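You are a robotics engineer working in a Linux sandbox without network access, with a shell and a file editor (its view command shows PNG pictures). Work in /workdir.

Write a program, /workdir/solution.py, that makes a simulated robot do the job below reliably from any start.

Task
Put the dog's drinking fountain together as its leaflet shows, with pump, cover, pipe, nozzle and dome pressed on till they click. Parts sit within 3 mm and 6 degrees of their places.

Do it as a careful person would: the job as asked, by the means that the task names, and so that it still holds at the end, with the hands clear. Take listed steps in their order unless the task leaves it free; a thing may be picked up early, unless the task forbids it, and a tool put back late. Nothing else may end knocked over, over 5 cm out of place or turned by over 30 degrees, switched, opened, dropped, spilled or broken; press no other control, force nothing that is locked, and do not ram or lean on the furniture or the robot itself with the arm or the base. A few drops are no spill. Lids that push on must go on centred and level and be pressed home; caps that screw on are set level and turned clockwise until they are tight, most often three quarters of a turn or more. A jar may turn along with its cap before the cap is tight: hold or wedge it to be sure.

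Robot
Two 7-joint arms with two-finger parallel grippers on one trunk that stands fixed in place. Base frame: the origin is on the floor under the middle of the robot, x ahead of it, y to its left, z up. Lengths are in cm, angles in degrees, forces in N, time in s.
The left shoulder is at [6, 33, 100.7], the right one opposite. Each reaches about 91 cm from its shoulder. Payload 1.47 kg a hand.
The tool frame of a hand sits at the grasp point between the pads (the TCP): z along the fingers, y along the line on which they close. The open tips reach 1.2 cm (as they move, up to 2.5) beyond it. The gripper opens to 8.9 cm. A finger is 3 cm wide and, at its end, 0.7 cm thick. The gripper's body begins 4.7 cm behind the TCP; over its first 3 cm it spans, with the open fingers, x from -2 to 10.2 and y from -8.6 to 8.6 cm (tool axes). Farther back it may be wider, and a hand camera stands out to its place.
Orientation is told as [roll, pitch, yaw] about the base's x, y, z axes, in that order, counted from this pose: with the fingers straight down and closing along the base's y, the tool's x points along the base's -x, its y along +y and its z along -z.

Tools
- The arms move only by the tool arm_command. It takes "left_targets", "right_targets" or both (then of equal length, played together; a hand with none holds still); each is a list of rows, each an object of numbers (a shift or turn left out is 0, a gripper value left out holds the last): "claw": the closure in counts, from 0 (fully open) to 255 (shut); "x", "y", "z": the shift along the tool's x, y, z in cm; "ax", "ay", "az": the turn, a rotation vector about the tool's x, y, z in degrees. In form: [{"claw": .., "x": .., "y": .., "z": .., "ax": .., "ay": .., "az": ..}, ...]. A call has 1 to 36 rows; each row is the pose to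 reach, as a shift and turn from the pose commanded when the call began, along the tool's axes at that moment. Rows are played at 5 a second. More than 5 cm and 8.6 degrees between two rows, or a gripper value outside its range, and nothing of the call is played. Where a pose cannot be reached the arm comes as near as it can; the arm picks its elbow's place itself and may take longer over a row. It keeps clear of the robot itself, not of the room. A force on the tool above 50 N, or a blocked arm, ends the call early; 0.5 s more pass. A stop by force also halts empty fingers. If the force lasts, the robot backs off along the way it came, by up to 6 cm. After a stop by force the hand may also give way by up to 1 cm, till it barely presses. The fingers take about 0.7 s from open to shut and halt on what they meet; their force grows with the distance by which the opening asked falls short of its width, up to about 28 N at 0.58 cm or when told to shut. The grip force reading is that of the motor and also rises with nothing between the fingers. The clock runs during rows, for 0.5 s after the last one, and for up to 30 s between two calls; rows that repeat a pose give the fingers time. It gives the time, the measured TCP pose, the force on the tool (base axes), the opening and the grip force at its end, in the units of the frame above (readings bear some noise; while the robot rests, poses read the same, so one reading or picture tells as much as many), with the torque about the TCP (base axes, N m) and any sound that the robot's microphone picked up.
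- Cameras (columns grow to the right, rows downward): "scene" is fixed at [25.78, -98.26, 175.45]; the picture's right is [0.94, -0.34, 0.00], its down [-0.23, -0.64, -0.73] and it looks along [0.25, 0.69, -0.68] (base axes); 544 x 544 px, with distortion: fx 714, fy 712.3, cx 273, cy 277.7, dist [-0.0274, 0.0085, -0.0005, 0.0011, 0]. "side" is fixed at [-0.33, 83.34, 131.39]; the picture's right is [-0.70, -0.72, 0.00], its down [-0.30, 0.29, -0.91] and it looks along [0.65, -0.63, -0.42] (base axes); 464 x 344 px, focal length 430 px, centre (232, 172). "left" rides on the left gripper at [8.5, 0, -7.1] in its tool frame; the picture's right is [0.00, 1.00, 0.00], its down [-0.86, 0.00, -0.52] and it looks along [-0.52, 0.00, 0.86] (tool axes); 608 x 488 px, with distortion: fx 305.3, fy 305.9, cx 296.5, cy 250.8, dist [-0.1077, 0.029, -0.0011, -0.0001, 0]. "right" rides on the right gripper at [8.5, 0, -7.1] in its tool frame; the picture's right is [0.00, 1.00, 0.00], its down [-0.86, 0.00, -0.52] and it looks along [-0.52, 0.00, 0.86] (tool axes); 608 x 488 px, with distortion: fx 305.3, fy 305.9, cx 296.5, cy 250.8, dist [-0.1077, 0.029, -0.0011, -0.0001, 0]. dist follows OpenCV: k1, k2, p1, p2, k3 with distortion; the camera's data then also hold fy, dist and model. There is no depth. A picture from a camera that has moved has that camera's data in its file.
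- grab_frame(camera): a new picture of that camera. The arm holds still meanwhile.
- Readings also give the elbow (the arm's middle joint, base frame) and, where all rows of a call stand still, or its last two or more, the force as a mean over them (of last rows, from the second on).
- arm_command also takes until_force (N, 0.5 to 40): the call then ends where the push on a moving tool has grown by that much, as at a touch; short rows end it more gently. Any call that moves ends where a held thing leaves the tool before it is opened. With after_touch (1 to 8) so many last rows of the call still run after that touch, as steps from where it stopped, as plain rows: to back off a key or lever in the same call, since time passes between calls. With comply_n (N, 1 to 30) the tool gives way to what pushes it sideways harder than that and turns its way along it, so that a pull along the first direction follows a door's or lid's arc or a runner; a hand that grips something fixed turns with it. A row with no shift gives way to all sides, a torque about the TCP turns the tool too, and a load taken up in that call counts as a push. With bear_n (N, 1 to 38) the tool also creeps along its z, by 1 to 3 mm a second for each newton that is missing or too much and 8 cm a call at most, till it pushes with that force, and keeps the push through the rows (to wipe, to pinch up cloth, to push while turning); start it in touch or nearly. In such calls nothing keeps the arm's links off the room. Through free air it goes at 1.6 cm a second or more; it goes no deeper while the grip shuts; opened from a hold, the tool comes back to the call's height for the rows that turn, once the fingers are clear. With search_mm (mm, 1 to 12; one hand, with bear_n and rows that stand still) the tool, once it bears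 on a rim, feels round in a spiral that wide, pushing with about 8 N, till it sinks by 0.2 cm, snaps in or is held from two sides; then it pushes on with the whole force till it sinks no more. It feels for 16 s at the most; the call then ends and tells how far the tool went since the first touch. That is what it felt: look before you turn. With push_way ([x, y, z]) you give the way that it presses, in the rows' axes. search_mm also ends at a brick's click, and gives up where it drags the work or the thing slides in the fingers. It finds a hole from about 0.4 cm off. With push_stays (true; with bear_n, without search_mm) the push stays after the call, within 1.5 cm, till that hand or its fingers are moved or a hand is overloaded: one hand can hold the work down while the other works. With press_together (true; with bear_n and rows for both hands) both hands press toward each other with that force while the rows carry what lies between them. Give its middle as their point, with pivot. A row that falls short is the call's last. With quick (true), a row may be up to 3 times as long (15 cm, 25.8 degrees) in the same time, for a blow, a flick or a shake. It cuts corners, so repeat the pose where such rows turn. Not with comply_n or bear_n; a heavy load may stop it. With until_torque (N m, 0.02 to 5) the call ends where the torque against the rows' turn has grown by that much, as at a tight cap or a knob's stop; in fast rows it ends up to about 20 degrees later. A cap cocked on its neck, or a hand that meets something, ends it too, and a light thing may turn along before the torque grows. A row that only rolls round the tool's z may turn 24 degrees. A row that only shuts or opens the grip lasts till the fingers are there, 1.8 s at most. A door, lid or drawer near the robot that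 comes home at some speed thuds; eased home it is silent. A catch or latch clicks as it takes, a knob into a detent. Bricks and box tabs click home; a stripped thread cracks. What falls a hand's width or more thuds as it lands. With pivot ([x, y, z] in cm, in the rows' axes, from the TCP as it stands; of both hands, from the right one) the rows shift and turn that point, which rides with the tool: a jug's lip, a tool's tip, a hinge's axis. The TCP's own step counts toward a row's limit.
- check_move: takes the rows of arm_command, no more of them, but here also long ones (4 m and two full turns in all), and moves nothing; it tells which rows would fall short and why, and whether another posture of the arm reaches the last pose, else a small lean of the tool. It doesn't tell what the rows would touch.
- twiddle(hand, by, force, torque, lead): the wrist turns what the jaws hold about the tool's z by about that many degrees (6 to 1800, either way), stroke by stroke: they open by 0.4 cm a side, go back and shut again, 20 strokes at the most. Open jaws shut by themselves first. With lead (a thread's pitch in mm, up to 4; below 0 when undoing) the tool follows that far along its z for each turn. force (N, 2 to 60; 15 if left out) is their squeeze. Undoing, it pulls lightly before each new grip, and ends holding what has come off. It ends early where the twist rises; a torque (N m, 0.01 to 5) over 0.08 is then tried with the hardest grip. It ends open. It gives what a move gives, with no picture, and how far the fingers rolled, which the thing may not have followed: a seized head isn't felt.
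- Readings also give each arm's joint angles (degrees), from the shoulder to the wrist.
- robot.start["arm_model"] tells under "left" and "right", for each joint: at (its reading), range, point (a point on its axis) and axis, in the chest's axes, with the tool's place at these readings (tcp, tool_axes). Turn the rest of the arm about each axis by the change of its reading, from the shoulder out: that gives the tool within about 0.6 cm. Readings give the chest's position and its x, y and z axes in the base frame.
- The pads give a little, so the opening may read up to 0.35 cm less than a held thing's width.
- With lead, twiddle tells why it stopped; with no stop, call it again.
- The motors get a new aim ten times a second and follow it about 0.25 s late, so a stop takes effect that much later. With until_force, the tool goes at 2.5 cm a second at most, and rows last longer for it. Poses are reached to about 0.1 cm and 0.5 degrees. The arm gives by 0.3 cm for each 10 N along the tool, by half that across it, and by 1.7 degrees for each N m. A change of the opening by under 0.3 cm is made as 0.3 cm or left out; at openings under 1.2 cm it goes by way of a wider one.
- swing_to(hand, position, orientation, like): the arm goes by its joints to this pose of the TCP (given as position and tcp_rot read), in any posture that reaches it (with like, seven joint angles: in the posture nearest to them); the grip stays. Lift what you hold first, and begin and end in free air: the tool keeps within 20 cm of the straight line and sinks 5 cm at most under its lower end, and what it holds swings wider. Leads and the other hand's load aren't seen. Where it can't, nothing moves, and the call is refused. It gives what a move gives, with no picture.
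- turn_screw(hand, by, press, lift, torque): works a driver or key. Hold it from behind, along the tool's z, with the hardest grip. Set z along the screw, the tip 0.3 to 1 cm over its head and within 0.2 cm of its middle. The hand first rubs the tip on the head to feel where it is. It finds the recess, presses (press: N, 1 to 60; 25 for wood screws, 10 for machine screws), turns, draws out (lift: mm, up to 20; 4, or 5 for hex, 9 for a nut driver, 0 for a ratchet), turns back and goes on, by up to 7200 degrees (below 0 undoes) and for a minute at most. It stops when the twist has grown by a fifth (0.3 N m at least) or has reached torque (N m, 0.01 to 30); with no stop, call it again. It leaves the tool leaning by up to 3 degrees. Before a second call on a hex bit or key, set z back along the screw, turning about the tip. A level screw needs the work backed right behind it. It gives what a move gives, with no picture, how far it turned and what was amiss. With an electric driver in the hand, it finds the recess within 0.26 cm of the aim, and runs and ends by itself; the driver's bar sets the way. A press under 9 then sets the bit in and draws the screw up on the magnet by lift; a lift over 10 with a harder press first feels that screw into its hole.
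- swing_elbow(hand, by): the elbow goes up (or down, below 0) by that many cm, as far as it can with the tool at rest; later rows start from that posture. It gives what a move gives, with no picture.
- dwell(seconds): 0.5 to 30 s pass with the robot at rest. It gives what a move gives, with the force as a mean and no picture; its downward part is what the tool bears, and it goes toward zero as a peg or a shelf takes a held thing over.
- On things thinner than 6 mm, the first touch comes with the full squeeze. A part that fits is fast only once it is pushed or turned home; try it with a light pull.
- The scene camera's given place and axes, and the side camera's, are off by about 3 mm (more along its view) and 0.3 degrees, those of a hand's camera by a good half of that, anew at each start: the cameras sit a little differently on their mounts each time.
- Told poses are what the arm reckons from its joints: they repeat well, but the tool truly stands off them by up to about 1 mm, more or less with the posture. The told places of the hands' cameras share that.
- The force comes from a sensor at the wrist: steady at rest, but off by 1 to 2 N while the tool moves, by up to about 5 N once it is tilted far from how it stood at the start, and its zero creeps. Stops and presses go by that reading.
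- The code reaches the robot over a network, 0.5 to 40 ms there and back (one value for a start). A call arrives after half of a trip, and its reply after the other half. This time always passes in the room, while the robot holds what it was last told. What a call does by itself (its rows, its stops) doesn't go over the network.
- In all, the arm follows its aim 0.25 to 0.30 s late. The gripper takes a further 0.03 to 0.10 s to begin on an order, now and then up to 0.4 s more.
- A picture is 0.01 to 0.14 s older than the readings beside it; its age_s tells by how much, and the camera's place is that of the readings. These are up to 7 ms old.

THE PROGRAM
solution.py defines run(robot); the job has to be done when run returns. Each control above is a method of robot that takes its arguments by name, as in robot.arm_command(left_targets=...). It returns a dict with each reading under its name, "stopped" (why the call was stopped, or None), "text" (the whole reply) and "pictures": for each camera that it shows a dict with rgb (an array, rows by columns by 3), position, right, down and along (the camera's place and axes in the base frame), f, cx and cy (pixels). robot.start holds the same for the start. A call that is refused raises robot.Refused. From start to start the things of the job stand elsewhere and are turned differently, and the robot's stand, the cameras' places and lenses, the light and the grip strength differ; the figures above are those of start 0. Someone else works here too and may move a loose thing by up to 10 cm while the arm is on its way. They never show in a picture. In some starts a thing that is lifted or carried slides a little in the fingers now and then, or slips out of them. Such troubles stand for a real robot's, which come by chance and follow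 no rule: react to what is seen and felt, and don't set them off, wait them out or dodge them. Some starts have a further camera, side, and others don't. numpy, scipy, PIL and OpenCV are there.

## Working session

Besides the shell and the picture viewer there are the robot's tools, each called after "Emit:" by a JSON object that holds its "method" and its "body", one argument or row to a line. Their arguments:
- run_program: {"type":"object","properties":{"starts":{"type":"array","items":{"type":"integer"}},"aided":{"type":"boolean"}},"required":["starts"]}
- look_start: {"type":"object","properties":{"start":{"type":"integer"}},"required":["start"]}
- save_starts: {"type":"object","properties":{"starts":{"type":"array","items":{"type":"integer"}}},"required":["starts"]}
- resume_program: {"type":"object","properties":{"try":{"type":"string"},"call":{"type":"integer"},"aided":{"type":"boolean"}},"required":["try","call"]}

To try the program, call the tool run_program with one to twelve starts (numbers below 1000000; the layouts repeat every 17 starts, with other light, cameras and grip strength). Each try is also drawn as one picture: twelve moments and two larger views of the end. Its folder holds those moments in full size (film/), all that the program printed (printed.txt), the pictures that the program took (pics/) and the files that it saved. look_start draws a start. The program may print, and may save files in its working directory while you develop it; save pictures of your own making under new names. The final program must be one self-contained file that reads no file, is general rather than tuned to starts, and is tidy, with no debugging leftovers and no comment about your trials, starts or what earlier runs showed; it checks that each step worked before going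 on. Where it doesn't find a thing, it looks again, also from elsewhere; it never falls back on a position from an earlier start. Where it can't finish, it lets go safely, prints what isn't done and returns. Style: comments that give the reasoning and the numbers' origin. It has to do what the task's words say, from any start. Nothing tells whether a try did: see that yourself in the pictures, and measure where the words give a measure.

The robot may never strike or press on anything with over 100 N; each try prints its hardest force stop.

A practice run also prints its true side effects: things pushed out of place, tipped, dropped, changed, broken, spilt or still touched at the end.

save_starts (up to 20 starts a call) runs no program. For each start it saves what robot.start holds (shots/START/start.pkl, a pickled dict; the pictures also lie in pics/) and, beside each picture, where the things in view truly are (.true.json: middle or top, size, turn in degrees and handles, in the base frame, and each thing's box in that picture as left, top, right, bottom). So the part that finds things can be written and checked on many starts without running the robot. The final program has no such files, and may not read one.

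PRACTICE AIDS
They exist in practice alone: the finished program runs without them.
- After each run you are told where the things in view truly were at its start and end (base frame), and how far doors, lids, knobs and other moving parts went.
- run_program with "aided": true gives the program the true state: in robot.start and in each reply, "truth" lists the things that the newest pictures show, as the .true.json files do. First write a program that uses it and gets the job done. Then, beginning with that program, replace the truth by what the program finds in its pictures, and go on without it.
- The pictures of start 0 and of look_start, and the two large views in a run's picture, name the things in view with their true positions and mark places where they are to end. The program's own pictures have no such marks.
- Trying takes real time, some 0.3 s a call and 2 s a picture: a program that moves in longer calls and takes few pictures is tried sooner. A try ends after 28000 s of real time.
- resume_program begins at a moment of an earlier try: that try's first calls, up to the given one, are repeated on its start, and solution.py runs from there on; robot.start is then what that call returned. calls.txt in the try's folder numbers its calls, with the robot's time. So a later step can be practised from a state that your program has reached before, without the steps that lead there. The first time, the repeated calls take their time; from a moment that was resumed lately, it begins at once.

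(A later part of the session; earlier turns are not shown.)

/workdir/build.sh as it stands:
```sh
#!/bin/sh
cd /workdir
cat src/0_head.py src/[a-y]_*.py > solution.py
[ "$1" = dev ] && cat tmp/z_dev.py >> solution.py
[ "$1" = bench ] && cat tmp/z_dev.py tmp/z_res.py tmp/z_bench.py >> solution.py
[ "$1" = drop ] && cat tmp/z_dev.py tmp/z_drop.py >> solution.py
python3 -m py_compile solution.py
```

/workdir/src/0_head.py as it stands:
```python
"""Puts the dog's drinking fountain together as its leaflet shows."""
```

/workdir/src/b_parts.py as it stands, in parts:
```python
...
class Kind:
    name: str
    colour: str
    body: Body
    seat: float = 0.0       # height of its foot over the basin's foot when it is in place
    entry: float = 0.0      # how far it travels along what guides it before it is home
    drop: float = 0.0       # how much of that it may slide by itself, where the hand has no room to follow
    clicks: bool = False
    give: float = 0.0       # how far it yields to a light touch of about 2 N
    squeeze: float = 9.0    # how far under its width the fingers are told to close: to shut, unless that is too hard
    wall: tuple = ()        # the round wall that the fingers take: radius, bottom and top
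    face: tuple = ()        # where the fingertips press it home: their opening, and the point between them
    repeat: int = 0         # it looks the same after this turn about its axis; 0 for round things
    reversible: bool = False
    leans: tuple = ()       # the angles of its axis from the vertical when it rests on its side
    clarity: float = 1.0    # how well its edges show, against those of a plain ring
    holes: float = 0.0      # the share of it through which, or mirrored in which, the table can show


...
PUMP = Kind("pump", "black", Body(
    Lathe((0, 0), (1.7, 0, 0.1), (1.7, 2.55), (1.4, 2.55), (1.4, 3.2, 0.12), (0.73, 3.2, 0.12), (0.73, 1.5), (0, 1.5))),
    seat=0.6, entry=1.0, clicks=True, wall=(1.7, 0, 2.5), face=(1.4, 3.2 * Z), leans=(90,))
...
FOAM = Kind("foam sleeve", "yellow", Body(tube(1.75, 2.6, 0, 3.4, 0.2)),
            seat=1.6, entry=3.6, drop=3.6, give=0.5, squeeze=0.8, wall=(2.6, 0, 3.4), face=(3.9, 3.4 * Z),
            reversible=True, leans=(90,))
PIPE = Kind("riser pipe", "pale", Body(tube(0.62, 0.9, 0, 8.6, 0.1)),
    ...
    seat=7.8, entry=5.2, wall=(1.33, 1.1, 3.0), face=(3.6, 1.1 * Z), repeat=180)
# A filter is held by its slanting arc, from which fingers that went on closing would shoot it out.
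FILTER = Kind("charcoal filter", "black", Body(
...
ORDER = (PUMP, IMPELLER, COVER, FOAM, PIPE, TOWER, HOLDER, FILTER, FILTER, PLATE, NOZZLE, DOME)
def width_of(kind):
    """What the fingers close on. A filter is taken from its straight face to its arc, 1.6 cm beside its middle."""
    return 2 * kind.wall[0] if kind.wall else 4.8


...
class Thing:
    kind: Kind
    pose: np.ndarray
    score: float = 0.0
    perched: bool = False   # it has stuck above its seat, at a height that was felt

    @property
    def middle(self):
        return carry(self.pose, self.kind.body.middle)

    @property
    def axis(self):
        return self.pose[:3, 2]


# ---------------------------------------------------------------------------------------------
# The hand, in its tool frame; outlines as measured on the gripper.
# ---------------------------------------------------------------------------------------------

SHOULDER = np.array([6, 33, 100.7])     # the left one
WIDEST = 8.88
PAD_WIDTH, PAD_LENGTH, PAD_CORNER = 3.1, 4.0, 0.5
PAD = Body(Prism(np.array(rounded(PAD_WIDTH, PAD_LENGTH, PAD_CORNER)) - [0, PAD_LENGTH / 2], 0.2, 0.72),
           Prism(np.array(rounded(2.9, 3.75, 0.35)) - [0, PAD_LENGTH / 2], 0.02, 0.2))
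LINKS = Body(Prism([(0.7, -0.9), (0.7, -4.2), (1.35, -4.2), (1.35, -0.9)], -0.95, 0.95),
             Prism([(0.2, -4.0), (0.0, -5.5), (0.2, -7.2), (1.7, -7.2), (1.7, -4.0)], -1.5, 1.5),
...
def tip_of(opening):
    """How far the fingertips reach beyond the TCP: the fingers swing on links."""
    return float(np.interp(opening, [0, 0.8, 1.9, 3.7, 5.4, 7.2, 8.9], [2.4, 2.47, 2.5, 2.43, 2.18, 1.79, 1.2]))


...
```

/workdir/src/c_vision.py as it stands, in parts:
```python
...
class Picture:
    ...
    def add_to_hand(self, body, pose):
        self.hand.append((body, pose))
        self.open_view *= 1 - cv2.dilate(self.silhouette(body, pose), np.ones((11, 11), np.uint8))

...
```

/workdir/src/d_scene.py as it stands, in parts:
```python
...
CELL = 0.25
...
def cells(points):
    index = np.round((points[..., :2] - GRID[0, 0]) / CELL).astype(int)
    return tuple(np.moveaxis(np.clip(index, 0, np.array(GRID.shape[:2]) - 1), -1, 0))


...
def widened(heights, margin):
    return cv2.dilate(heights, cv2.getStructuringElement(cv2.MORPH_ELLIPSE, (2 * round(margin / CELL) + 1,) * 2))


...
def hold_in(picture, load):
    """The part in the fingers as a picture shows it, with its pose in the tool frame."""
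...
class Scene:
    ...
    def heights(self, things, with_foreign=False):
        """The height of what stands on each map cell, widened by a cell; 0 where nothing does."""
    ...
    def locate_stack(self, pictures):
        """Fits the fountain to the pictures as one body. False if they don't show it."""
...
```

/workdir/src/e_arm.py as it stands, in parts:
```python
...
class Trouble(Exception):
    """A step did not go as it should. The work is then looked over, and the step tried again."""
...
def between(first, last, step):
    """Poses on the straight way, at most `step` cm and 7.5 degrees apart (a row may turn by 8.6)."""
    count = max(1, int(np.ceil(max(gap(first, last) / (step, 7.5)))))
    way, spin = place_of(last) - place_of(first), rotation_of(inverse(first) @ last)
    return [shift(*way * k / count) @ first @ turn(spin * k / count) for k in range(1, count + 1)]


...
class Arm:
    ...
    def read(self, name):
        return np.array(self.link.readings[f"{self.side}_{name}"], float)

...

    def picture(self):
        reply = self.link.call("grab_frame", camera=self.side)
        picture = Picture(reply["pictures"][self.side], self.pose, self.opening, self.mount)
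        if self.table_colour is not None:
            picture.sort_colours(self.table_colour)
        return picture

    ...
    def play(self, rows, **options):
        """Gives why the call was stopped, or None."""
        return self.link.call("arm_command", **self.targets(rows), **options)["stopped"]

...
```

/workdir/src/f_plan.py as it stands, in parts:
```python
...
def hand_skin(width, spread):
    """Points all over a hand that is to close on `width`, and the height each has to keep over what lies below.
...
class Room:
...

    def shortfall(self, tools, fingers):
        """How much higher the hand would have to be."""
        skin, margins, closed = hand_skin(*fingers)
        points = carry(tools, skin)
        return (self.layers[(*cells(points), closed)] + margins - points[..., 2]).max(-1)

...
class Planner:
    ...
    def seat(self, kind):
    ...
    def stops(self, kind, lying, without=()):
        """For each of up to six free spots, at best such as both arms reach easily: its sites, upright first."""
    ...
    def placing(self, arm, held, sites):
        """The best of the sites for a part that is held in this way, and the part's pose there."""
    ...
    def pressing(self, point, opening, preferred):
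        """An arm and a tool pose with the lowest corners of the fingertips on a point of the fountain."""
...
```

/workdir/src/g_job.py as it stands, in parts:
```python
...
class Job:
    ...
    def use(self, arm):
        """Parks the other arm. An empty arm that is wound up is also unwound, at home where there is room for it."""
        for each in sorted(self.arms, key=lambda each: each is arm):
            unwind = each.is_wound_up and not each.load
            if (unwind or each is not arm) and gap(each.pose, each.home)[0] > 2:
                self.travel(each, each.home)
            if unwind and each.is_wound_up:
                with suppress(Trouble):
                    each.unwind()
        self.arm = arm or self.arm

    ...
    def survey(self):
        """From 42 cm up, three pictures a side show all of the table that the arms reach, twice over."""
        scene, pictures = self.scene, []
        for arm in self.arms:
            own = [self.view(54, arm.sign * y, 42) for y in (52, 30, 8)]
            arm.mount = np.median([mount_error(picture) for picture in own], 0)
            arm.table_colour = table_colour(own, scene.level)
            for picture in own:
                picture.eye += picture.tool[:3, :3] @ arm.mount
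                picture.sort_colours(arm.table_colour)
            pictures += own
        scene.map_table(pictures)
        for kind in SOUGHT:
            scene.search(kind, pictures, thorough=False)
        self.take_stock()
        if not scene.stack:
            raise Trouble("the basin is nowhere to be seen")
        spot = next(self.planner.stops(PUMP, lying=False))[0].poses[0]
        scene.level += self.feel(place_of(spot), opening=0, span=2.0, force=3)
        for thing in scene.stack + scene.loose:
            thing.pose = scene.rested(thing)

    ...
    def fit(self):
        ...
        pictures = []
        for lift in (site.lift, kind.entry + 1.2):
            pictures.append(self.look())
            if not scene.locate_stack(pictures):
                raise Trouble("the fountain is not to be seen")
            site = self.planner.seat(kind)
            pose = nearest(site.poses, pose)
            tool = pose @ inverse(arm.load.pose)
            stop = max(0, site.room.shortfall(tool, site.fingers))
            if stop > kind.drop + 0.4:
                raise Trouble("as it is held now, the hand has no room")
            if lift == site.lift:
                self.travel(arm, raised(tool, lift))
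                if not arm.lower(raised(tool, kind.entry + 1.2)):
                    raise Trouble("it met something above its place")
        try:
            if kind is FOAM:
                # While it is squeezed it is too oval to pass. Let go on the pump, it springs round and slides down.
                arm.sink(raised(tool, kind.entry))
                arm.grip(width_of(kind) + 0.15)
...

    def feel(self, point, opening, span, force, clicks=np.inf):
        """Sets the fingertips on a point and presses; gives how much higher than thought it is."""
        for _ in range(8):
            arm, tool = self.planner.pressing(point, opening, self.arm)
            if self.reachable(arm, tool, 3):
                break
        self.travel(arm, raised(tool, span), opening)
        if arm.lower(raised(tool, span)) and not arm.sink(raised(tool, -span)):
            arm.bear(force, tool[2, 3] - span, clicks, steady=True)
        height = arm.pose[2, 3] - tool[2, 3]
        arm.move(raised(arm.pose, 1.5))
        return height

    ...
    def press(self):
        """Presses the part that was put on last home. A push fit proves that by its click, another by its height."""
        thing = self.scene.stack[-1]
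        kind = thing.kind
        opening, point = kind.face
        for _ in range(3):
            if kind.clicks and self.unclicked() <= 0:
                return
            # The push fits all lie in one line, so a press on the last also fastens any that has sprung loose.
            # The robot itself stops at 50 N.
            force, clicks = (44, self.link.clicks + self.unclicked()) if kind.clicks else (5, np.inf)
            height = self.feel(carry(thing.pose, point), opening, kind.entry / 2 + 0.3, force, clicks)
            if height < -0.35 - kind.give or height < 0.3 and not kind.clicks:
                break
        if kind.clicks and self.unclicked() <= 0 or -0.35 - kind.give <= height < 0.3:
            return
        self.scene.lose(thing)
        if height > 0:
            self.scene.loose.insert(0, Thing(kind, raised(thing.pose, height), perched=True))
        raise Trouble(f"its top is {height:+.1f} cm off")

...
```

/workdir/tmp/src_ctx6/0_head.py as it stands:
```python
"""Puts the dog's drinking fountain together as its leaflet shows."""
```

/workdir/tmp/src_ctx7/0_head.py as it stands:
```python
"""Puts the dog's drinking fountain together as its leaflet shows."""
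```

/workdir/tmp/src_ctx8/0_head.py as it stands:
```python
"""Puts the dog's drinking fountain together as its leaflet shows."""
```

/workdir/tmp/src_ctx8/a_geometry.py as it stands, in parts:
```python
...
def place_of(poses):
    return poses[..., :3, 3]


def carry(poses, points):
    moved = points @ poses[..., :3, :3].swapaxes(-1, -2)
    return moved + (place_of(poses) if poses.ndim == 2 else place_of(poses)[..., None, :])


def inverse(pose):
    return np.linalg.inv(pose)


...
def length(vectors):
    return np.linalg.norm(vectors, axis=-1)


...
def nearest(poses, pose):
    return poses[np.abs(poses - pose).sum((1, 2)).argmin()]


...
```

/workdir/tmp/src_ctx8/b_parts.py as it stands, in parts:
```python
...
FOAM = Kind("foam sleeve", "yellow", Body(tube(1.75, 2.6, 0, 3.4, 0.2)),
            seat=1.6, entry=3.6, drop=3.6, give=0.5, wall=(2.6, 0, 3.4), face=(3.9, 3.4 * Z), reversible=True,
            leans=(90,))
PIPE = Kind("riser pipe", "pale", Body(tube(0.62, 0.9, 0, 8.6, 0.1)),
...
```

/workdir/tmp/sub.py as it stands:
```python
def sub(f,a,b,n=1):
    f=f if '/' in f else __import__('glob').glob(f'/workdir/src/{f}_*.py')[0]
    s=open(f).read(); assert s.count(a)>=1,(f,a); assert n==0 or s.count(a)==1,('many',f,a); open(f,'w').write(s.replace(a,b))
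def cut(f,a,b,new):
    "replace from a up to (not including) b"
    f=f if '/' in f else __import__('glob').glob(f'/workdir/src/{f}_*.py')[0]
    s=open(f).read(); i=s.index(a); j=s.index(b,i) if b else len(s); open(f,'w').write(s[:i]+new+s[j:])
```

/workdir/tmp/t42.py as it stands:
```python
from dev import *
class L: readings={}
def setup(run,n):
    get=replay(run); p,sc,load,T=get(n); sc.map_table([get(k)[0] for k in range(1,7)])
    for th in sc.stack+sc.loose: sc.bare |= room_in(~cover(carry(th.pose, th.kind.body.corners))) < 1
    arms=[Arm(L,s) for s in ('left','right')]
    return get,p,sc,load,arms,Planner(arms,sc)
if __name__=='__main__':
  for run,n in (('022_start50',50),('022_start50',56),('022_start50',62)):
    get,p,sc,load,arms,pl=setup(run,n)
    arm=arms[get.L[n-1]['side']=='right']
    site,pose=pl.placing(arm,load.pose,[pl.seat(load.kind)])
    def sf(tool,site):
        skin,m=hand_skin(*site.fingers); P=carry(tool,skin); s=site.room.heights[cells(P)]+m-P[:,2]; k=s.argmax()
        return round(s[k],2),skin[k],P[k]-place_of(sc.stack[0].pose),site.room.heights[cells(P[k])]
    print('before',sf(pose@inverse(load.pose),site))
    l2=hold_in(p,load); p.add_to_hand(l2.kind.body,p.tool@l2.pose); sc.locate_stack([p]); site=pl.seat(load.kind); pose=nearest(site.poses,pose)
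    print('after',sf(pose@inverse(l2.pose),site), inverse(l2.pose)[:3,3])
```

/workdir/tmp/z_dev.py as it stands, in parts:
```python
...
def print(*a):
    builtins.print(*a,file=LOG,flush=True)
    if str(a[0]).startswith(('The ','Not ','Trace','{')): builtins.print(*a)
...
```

```bash
cd /workdir; cat > tmp/t59.py <<'E'
from t42 import *
for run,n in (('025_start111',55),('025_start110',50),('025_start110',61),('025_start110',67),('021_start5',None)):
    if n is None: continue
    get,p,sc,load,arms,pl=setup(run,n)
    arm=arms[get.L[n-1]['side']=='right']
    site,pose=pl.placing(arm,load.pose,[pl.seat(load.kind)])
    def sf(tool,site):
        skin,m,cl=hand_skin(*site.fingers); P=carry(tool,skin); s=site.room.layers[(*cells(P),cl)]+m-P[:,2]; k=s.argmax()
        d=P[k]-place_of(sc.stack[0].pose)
        return round(s[k],2),skin[k],cl[k],'r %.2f z %.2f'%(length(d[:2]),d[2]),site.room.heights[cells(P[k])]-sc.level
    print(run,n,'before',sf(pose@inverse(load.pose),site))
    l2=hold_in(p,load); p.add_to_hand(l2.kind.body,p.tool@l2.pose); sc.locate_stack([p]); site=pl.seat(load.kind); pose=nearest(site.poses,pose)
    print('    after',sf(pose@inverse(l2.pose),site), inverse(l2.pose)[:3,3])
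E
python3 tmp/t59.py; grep -h "level 7" runs/02[1235]*/log.txt | sed 's/.*level //' | cut -c1-5 | sort | tr '\n' ' '; grep -B14 -A3 "no way to put it down" runs/025_start115/log.txt | cut -c1-200
```

```text
025_start111 55 before (np.float64(-0.15), array([0.92, 1.65, 2.47]), np.int64(1), 'r 1.81 z 12.75', np.float64(12.40170182664069))
    after (np.float64(0.75), array([0.41, 1.47, 2.35]), np.int64(1), 'r 1.39 z 13.15', np.float64(13.701712507793033)) [1.3  0.13 2.75]
025_start110 50 before (np.float64(1.47), array([0.92, 3.15, 2.27]), np.int64(0), 'r 6.24 z 9.53', np.float64(10.799299978690328))
    after (np.float64(3.75), array([ 1.55, -2.9 ,  1.77]), np.int64(1), 'r 1.26 z 10.25', np.float64(13.799216055350485)) [2.8  2.65 3.16]
025_start110 61 before (np.float64(1.53), array([ 0.39, -2.75,  2.27]), np.int64(1), 'r 6.08 z 9.47', np.float64(10.798987173514547))
    after (np.float64(4.01), array([1.48, 2.9 , 2.02]), np.int64(1), 'r 1.24 z 9.94', np.float64(13.74889256902236)) [-2.67  2.7   3.08]
025_start110 67 before (np.float64(1.1), array([ 0.66, -2.75,  2.27]), np.int64(1), 'r 5.97 z 9.90', np.float64(10.798903250174703))
    after (np.float64(3.63), array([1.48, 2.9 , 2.02]), np.int64(1), 'r 1.28 z 10.37', np.float64(13.798849844412985)) [-2.79  2.67  3.52]
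73.93 73.95 73.96 73.98 73.99 73.99 74.01 74.01 74.01 74.02 74.02 74.03 74.03 74.03 74.03 74.03 74.03 74.03 74.04 74.04 74.04 74.04 74.04 74.05 74.05 74.05 74.05 74.06 74.06 74.06 74.06 74.06 74.07 74.09 74.09 74.10 74.12 74.16  pic44 right t506 [60.24 -1.38 97.37] tilt39 az-0 w8.9
  stack True 0.66 [68.47 -1.14 77.14] e[-0.03  0.16  0.04] a0.0 top e[0.06 0.14 0.03] a0.0 y1.8
 pic45 right t510 [ 51.76 -46.16  97.26] tilt39 az0 w8.9
 pic46 right t512 [ 52.63 -46.18  92.24] tilt39 az-0 w8.9
  search charcoal filter: 0.70 [ 55.8  -55.07  74.83] lean0 e[-0.1  -0.07 -0.07] a0.0 y-0.0
ROUTE charcoal filter right [ 58.63 -53.8   76.86] tilt0 az-158 -> seat
 pic47 right t520 [ 58.54 -53.79  86.3 ] tilt0 az-158 w8.9
  confirm charcoal filter True 0.66 [ 55.96 -55.11  74.83] lean0 e[ 0.06 -0.11 -0.07] a0.0 y-0.1
   lower free=True off[-0.07  0.01 -0.04] q[ 135.  -35. -153.  104.  -21.   46.  150.]
 pic48 right t526 [ 58.73 -53.83  78.59] tilt0 az-158 w6.27
  confirm charcoal filter True 0.76 [ 55.96 -55.13  74.83] lean0 e[ 0.06 -0.13 -0.07] a0.0 y-0.1
   lower free=True off[ 0.07 -0.01  0.02] q[ 137.  -37. -156.  104.  -20.   43.  150.]
   grip 4.4 -> 4.74 18.9N F[ 0.2 -0.5  0. ]
  !! cannot reach right [65.38  1.57 85.77] tilt0 az-0
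The charcoal filter: there is no way to put it down as it is held.
 pic49 right t537 [ 55.75 -22.59  84.61] tilt0 az15 w4.54
  hold 0.86 d[0.06 0.03 0.02] r[-0.7  -0.18  4.98] e[0. 0. 0.] a0.6 y0.3
   lower free=True off[ 0.05 -0.05 -0.03] q[ 137.  -41. -122.  117.  -47.   48.   23.]
```

```bash
cd /workdir; cat > tmp/t60.py <<'E'
import glob,re
for f in sorted(glob.glob('/workdir/runs/0*/log.txt')):
    L=open(f).read().split('\n'); kind='';pic='';ev=[]
    for i,l in enumerate(L):
        if l.startswith('ROUTE'): kind=l[6:60]; npic=0; g=False
        if l.startswith(' pic'): pic=l; npic=locals().get('npic',0)+1
        if '!! t' in l and 'left the tool' in l and L[i+1].startswith('  !! MOVE'): print(f.split('/')[3],kind,'| pics',npic,pic.split()[2],re.sub(r'stopped=stopped|\(.*one','',l[5:]))
E
python3 tmp/t60.py | cut -c1-200; ls runs/*/log.txt | wc -l
```

```text
013_start0 foam sleeve left [71.38  9.12 78.81] tilt10 az30 -> se | pics 4 t298 t301 left heard=None  in row 5  [76.65 11.93 83.27] tilt10 az-15 w4.95
013_start5 foam sleeve right [ 51.54 -30.88  76.83] tilt10 az-0 - | pics 4 t272 t275 right heard=None  in row 6  [68.18  8.99 80.93] tilt10 az30 w4.96
017_start19 foam sleeve left [ 51.3  -21.72  76.84] tilt10 az-45 - | pics 2 t237 t242 left heard=None  in row 4  [ 51.27 -21.62  81.76] tilt10 az-45 w4.68
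018_start7 riser pipe left [53.39 34.75 83.02] tilt0 az0 -> seat | pics 2 t210 t218 left heard=None  in row 7  [58.6  23.21 91.79] tilt0 az-7 w0.0
023_start52 pump cover right [ 59.65 -29.74  77.  ] tilt10 az0 ->  | pics 2 t210 t220 right heard=None  in row 3  [ 59.44 -30.    87.12] tilt10 az0 w0.0
023_start52 charcoal filter right [ 66.48 -27.31  76.98] tilt8 az- | pics 2 t571 t576 right heard=None  in row 4  [ 66.48 -27.23  81.99] tilt8 az-46 w0.93
023_start52 charcoal filter right [ 65.43 -25.49  76.98] tilt8 az- | pics 2 t663 t667 right heard=None  in row 4  [ 65.46 -25.62  82.  ] tilt8 az-39 w2.99
023_start53 dome left [62.46 34.71 76.62] tilt10 az0 -> seat | pics 3 t795 t799 left heard=None  in row 2  [52.04  8.68 78.58] tilt9 az-30 w0.0
023_start53 dome left [62.46 34.71 76.62] tilt10 az0 -> seat | pics 3 t795 t800 left heard=None  in row 2  [52.05  8.72 83.89] tilt9 az-30 w0.0
025_start103 filter holder left [67.43 24.29 78.  ] tilt10 az-11 -> | pics 2 t408 t412 left heard=None  in row 4  [67.31 24.42 82.95] tilt10 az-10 w0.0
025_start103 charcoal filter right [ 66.64 -27.72  76.51] tilt0 az1 | pics 2 t513 t518 right heard=thud  in row 5  [ 67.98 -19.23  84.29] tilt0 az145 w4.35
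025_start112 steel plate right [ 79.39 -17.84  78.28] tilt19 az15 - | pics 2 t575 t579 right heard=None  in row 4  [ 79.38 -17.84  83.28] tilt19 az15 w0.0
85
```

```bash
cd /workdir; grep -h "^   grip" runs/025*/log.txt | awk '{f=$5+0; if (f<15) print $2,$4,$5}' | sort | uniq -c | sort -k2,2n | awk '{printf "%s:%s/%s ", $2,$3,$4}'; echo; grep -h "UNWIND" runs/025*/log.txt | wc -l; grep -h "lower free" runs/025*/log.txt | sed 's/.*q\[//; s/\]//' | awk '{if ($2<-20) print}' | sort -k2,2n | awk 'NR%3==0' | head -40
```

```text
4.4:4.24/4.3N 4.4:4.29/4.0N 4.4:4.32/3.0N 4.4:4.39/2.1N 4.4:4.44/2.2N 4.4:4.45/2.3N 4.4:4.47/2.4N 4.4:4.48/2.1N 4.4:4.48/2.8N 4.4:4.48/3.5N 4.4:4.51/2.8N 4.4:4.52/2.9N 4.4:4.55/2.6N 
6
 153.  -76. -114.   53.  -68.   70.   22.
 122.  -65. -125.  139.    6.  -54.  -60.
 158.  -63. -101.  109.  -74.  101.  -15.
 167.  -53. -134.   69.   -4.   59.  106.
-90. -44. 133. 109.   3.  47. -74.
 137.  -37. -156.  104.  -20.   43.  150.
 133.  -34. -123.  128.  -56.   31.   36.
```

```bash
cd /workdir; cat > tmp/ed.py <<'E'
from sub import *
sub('b','''    squeeze: float = 9.0    # how far under its width the fingers are told to close: to shut, unless that is too hard
''','''    squeeze: float = 0.8    # how far under its width the fingers are told to close; 0.6 gives their full force
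''')
sub('b','''give=0.5, squeeze=0.8, wall=(2.6, 0, 3.4), face=(3.9, 3.4 * Z),
            reversible=True, leans=(90,))''','''give=0.5, wall=(2.6, 0, 3.4), face=(3.9, 3.4 * Z), reversible=True,
            leans=(90,))''')
sub('b','''# A filter is held by its slanting arc, from which fingers that went on closing would shoot it out.''','''# A filter is held on its slanting arc, where the full force would squeeze it out of the fingers.''')
sub('b','[2.4, 2.47, 2.5,','[2.44, 2.47, 2.5,')
cut('e','''    @property
    def pinches''','''    def picture(self)''','''    @property
    def pinches(self):
        """Idle fingers read up to 0.4 N, and the foam, the softest part, pushes back with 2 N or more."""
        return self.read("grip_force") > 0.7

    @property
    def holds(self):
        return self.load and self.pinches

    @property
    def is_wound_up(self):
        """The arm picks its own elbow, and after wide moves it can be left with its joints near their stops.

        From an upper arm that leans far back it would go on to that state as soon as it reaches out.
        """
        joints = self.read("joint angles")
        return np.abs(joints[[0, 2, 4]]).max() > 105 or joints[1] < -58

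''')
sub('g','''            if unwind and each.is_wound_up:
''','''            if unwind:
''')
sub('g','''        spot = next(self.planner.stops(PUMP, lying=False))[0].poses[0]
        scene.level += self.feel(place_of(spot), opening=0, span=2.0, force=3)
''','''        # Each arm reckons its height wrongly by up to 0.1 cm, so both feel for the table.
        spot = place_of(next(self.planner.stops(PUMP, lying=False))[0].poses[0])
        scene.level += np.mean([self.feel(arm, spot, opening=0, span=2.0, force=3) for arm in self.arms[::-1]])
''')
sub('g','''    def feel(self, point, opening, span, force, clicks=np.inf):
        """Sets the fingertips on a point and presses; gives how much higher than thought it is."""
        for _ in range(8):
            arm, tool = self.planner.pressing(point, opening, self.arm)''','''    def feel(self, preferred, point, opening, span, force, clicks=np.inf):
        """Sets the fingertips on a point and presses; gives how much higher than thought it is."""
        for _ in range(8):
            arm, tool = self.planner.pressing(point, opening, preferred)''')
sub('g','''self.feel(carry(thing.pose, point), opening''','''self.feel(self.arm, carry(thing.pose, point), opening''')
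sub('g','''            stop = max(0, site.room.shortfall(tool, site.fingers))
            if stop > kind.drop + 0.4:
                raise Trouble("as it is held now, the hand has no room")
''','''            stops = [max(0, site.room.shortfall(tool, site.fingers, tight)) for tight in (False, True)]
            stop = next((stop for stop in stops if stop <= kind.drop + 0.4), None)
            if stop is None:
                raise Trouble("as it is held now, the hand has no room")
''')
sub('f','''    def shortfall(self, tools, fingers):
        """How much higher the hand would have to be."""
        skin, margins, closed = hand_skin(*fingers)
        points = carry(tools, skin)
        return (self.layers[(*cells(points), closed)] + margins - points[..., 2]).max(-1)''','''    def shortfall(self, tools, fingers, tight=False):
        """How much higher the hand would have to be; if `tight`, without the map's spare cell round each thing."""
        skin, margins, closed = hand_skin(*fingers)
        points, layers = carry(tools, skin), -widened(-self.layers, CELL) if tight else self.layers
        return (layers[(*cells(points), closed)] + margins - points[..., 2]).max(-1)''')
E
(cd tmp; python3 ed.py); sed -i 's/    print(.    after.,sf(pose@inverse(l2.pose),site), inverse(l2.pose)\[:3,3\])/    print("   after",[site.room.shortfall(pose@inverse(l2.pose),site.fingers,t) for t in (0,1)])/' tmp/t59.py; python3 tmp/t59.py
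cat > tmp/z_drop.py <<'E'

# ---- artificial slips
RNG=np.random.default_rng(0); DROPS={}
_init2=Job.__init__
def _i2(s,r):
    global RNG
    _init2(s,r); RNG=np.random.default_rng(int(abs(r.start['pictures']['left']['rgb'].astype(float).sum())))
    for k in RNG.permutation(len(ORDER))[:5]: DROPS[ORDER[k]]=RNG.random()<0.4,RNG.random()
    print('The drops:',[k.name.split()[-1] for k in DROPS])
Job.__init__=_i2
_move2=Arm.move
def _m2(s,*p,**k):
    if s.load and s.load.kind in DROPS and not k.get('touch'):
        at_lift,share=DROPS[s.load.kind]
        if at_lift or len(p)>2:
            path=[row for ends in zip([s.pose,*p],p) for row in between(*ends,k.get('step',4))]
            del DROPS[s.load.kind]
            n=min(len(path),4 if at_lift else 2+int(share*6))
            rows=s.rows(path[:n+2]); w=s.opening
            for r in rows[n-1:]: r['claw']=float(np.clip((8.93-max(w,width_of(s.load.kind) if s.load.kind is FOAM else 0)-0.6)/0.0352,0,255))
            s.play(rows); s.play([{'z':0}]*5)
            print(f'  DROPPED {s.load.kind.name} at {place_of(s.pose@s.load.pose)}')
            raise Trouble('slipped (test)')
    return _move2(s,*p,**k)
Arm.move=_m2
ATTEMPTS=6
E
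./build.sh drop
```

```text
025_start111 55 before (np.float64(-0.15), array([0.92, 1.65, 2.47]), np.int64(1), 'r 1.81 z 12.75', np.float64(12.40170182664069))
   after [np.float64(0.7454267763210254), np.float64(-0.2521428991992707)]
025_start110 50 before (np.float64(1.47), array([0.92, 3.15, 2.27]), np.int64(0), 'r 6.24 z 9.53', np.float64(10.799299978690328))
   after [np.float64(3.745129652396571), np.float64(1.1997860687906865)]
025_start110 61 before (np.float64(1.53), array([ 0.39, -2.75,  2.27]), np.int64(1), 'r 6.08 z 9.47', np.float64(10.798987173514547))
   after [np.float64(4.013904522589428), np.float64(1.300653762164714)]
025_start110 67 before (np.float64(1.1), array([ 0.66, -2.75,  2.27]), np.int64(1), 'r 5.97 z 9.90', np.float64(10.798903250174703))
   after [np.float64(3.634280625652167), np.float64(0.8462750740879699)]
```

```bash
cd /workdir; ls; cat build.sh; wc -l src/*; cat tmp/z_drop.py
```

```text
__pycache__
build.sh
pics
runs
shots
solution.py
src
start0
tmp
#!/bin/sh
cd /workdir
cat src/0_head.py src/[a-y]_*.py > solution.py
[ "$1" = dev ] && cat tmp/z_dev.py >> solution.py
[ "$1" = bench ] && cat tmp/z_dev.py tmp/z_res.py tmp/z_bench.py >> solution.py
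[ "$1" = drop ] && cat tmp/z_dev.py tmp/z_drop.py >> solution.py
python3 -m py_compile solution.py
    1 src/0_head.py
  261 src/a_geometry.py
  131 src/b_parts.py
  211 src/c_vision.py
  366 src/d_scene.py
  229 src/e_arm.py
  256 src/f_plan.py
  373 src/g_job.py
 1828 total

# ---- artificial slips
RNG=np.random.default_rng(0); DROPS={}
_init2=Job.__init__
def _i2(s,r):
    global RNG
    _init2(s,r); RNG=np.random.default_rng(int(abs(r.start['pictures']['left']['rgb'].astype(float).sum())))
    for k in RNG.permutation(len(ORDER))[:5]: DROPS[ORDER[k]]=RNG.random()<0.4,RNG.random()
    print('The drops:',[k.name.split()[-1] for k in DROPS])
Job.__init__=_i2
_move2=Arm.move
def _m2(s,*p,**k):
    if s.load and s.load.kind in DROPS and not k.get('touch'):
        at_lift,share=DROPS[s.load.kind]
        if at_lift or len(p)>2:
            path=[row for ends in zip([s.pose,*p],p) for row in between(*ends,k.get('step',4))]
            del DROPS[s.load.kind]
            n=min(len(path),4 if at_lift else 2+int(share*6))
            rows=s.rows(path[:n+2]); w=s.opening
            for r in rows[n-1:]: r['claw']=float(np.clip((8.93-max(w,width_of(s.load.kind) if s.load.kind is FOAM else 0)-0.6)/0.0352,0,255))
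            s.play(rows); s.play([{'z':0}]*5)
            print(f'  DROPPED {s.load.kind.name} at {place_of(s.pose@s.load.pose)}')
            raise Trouble('slipped (test)')
    return _move2(s,*p,**k)
Arm.move=_m2
ATTEMPTS=6
```

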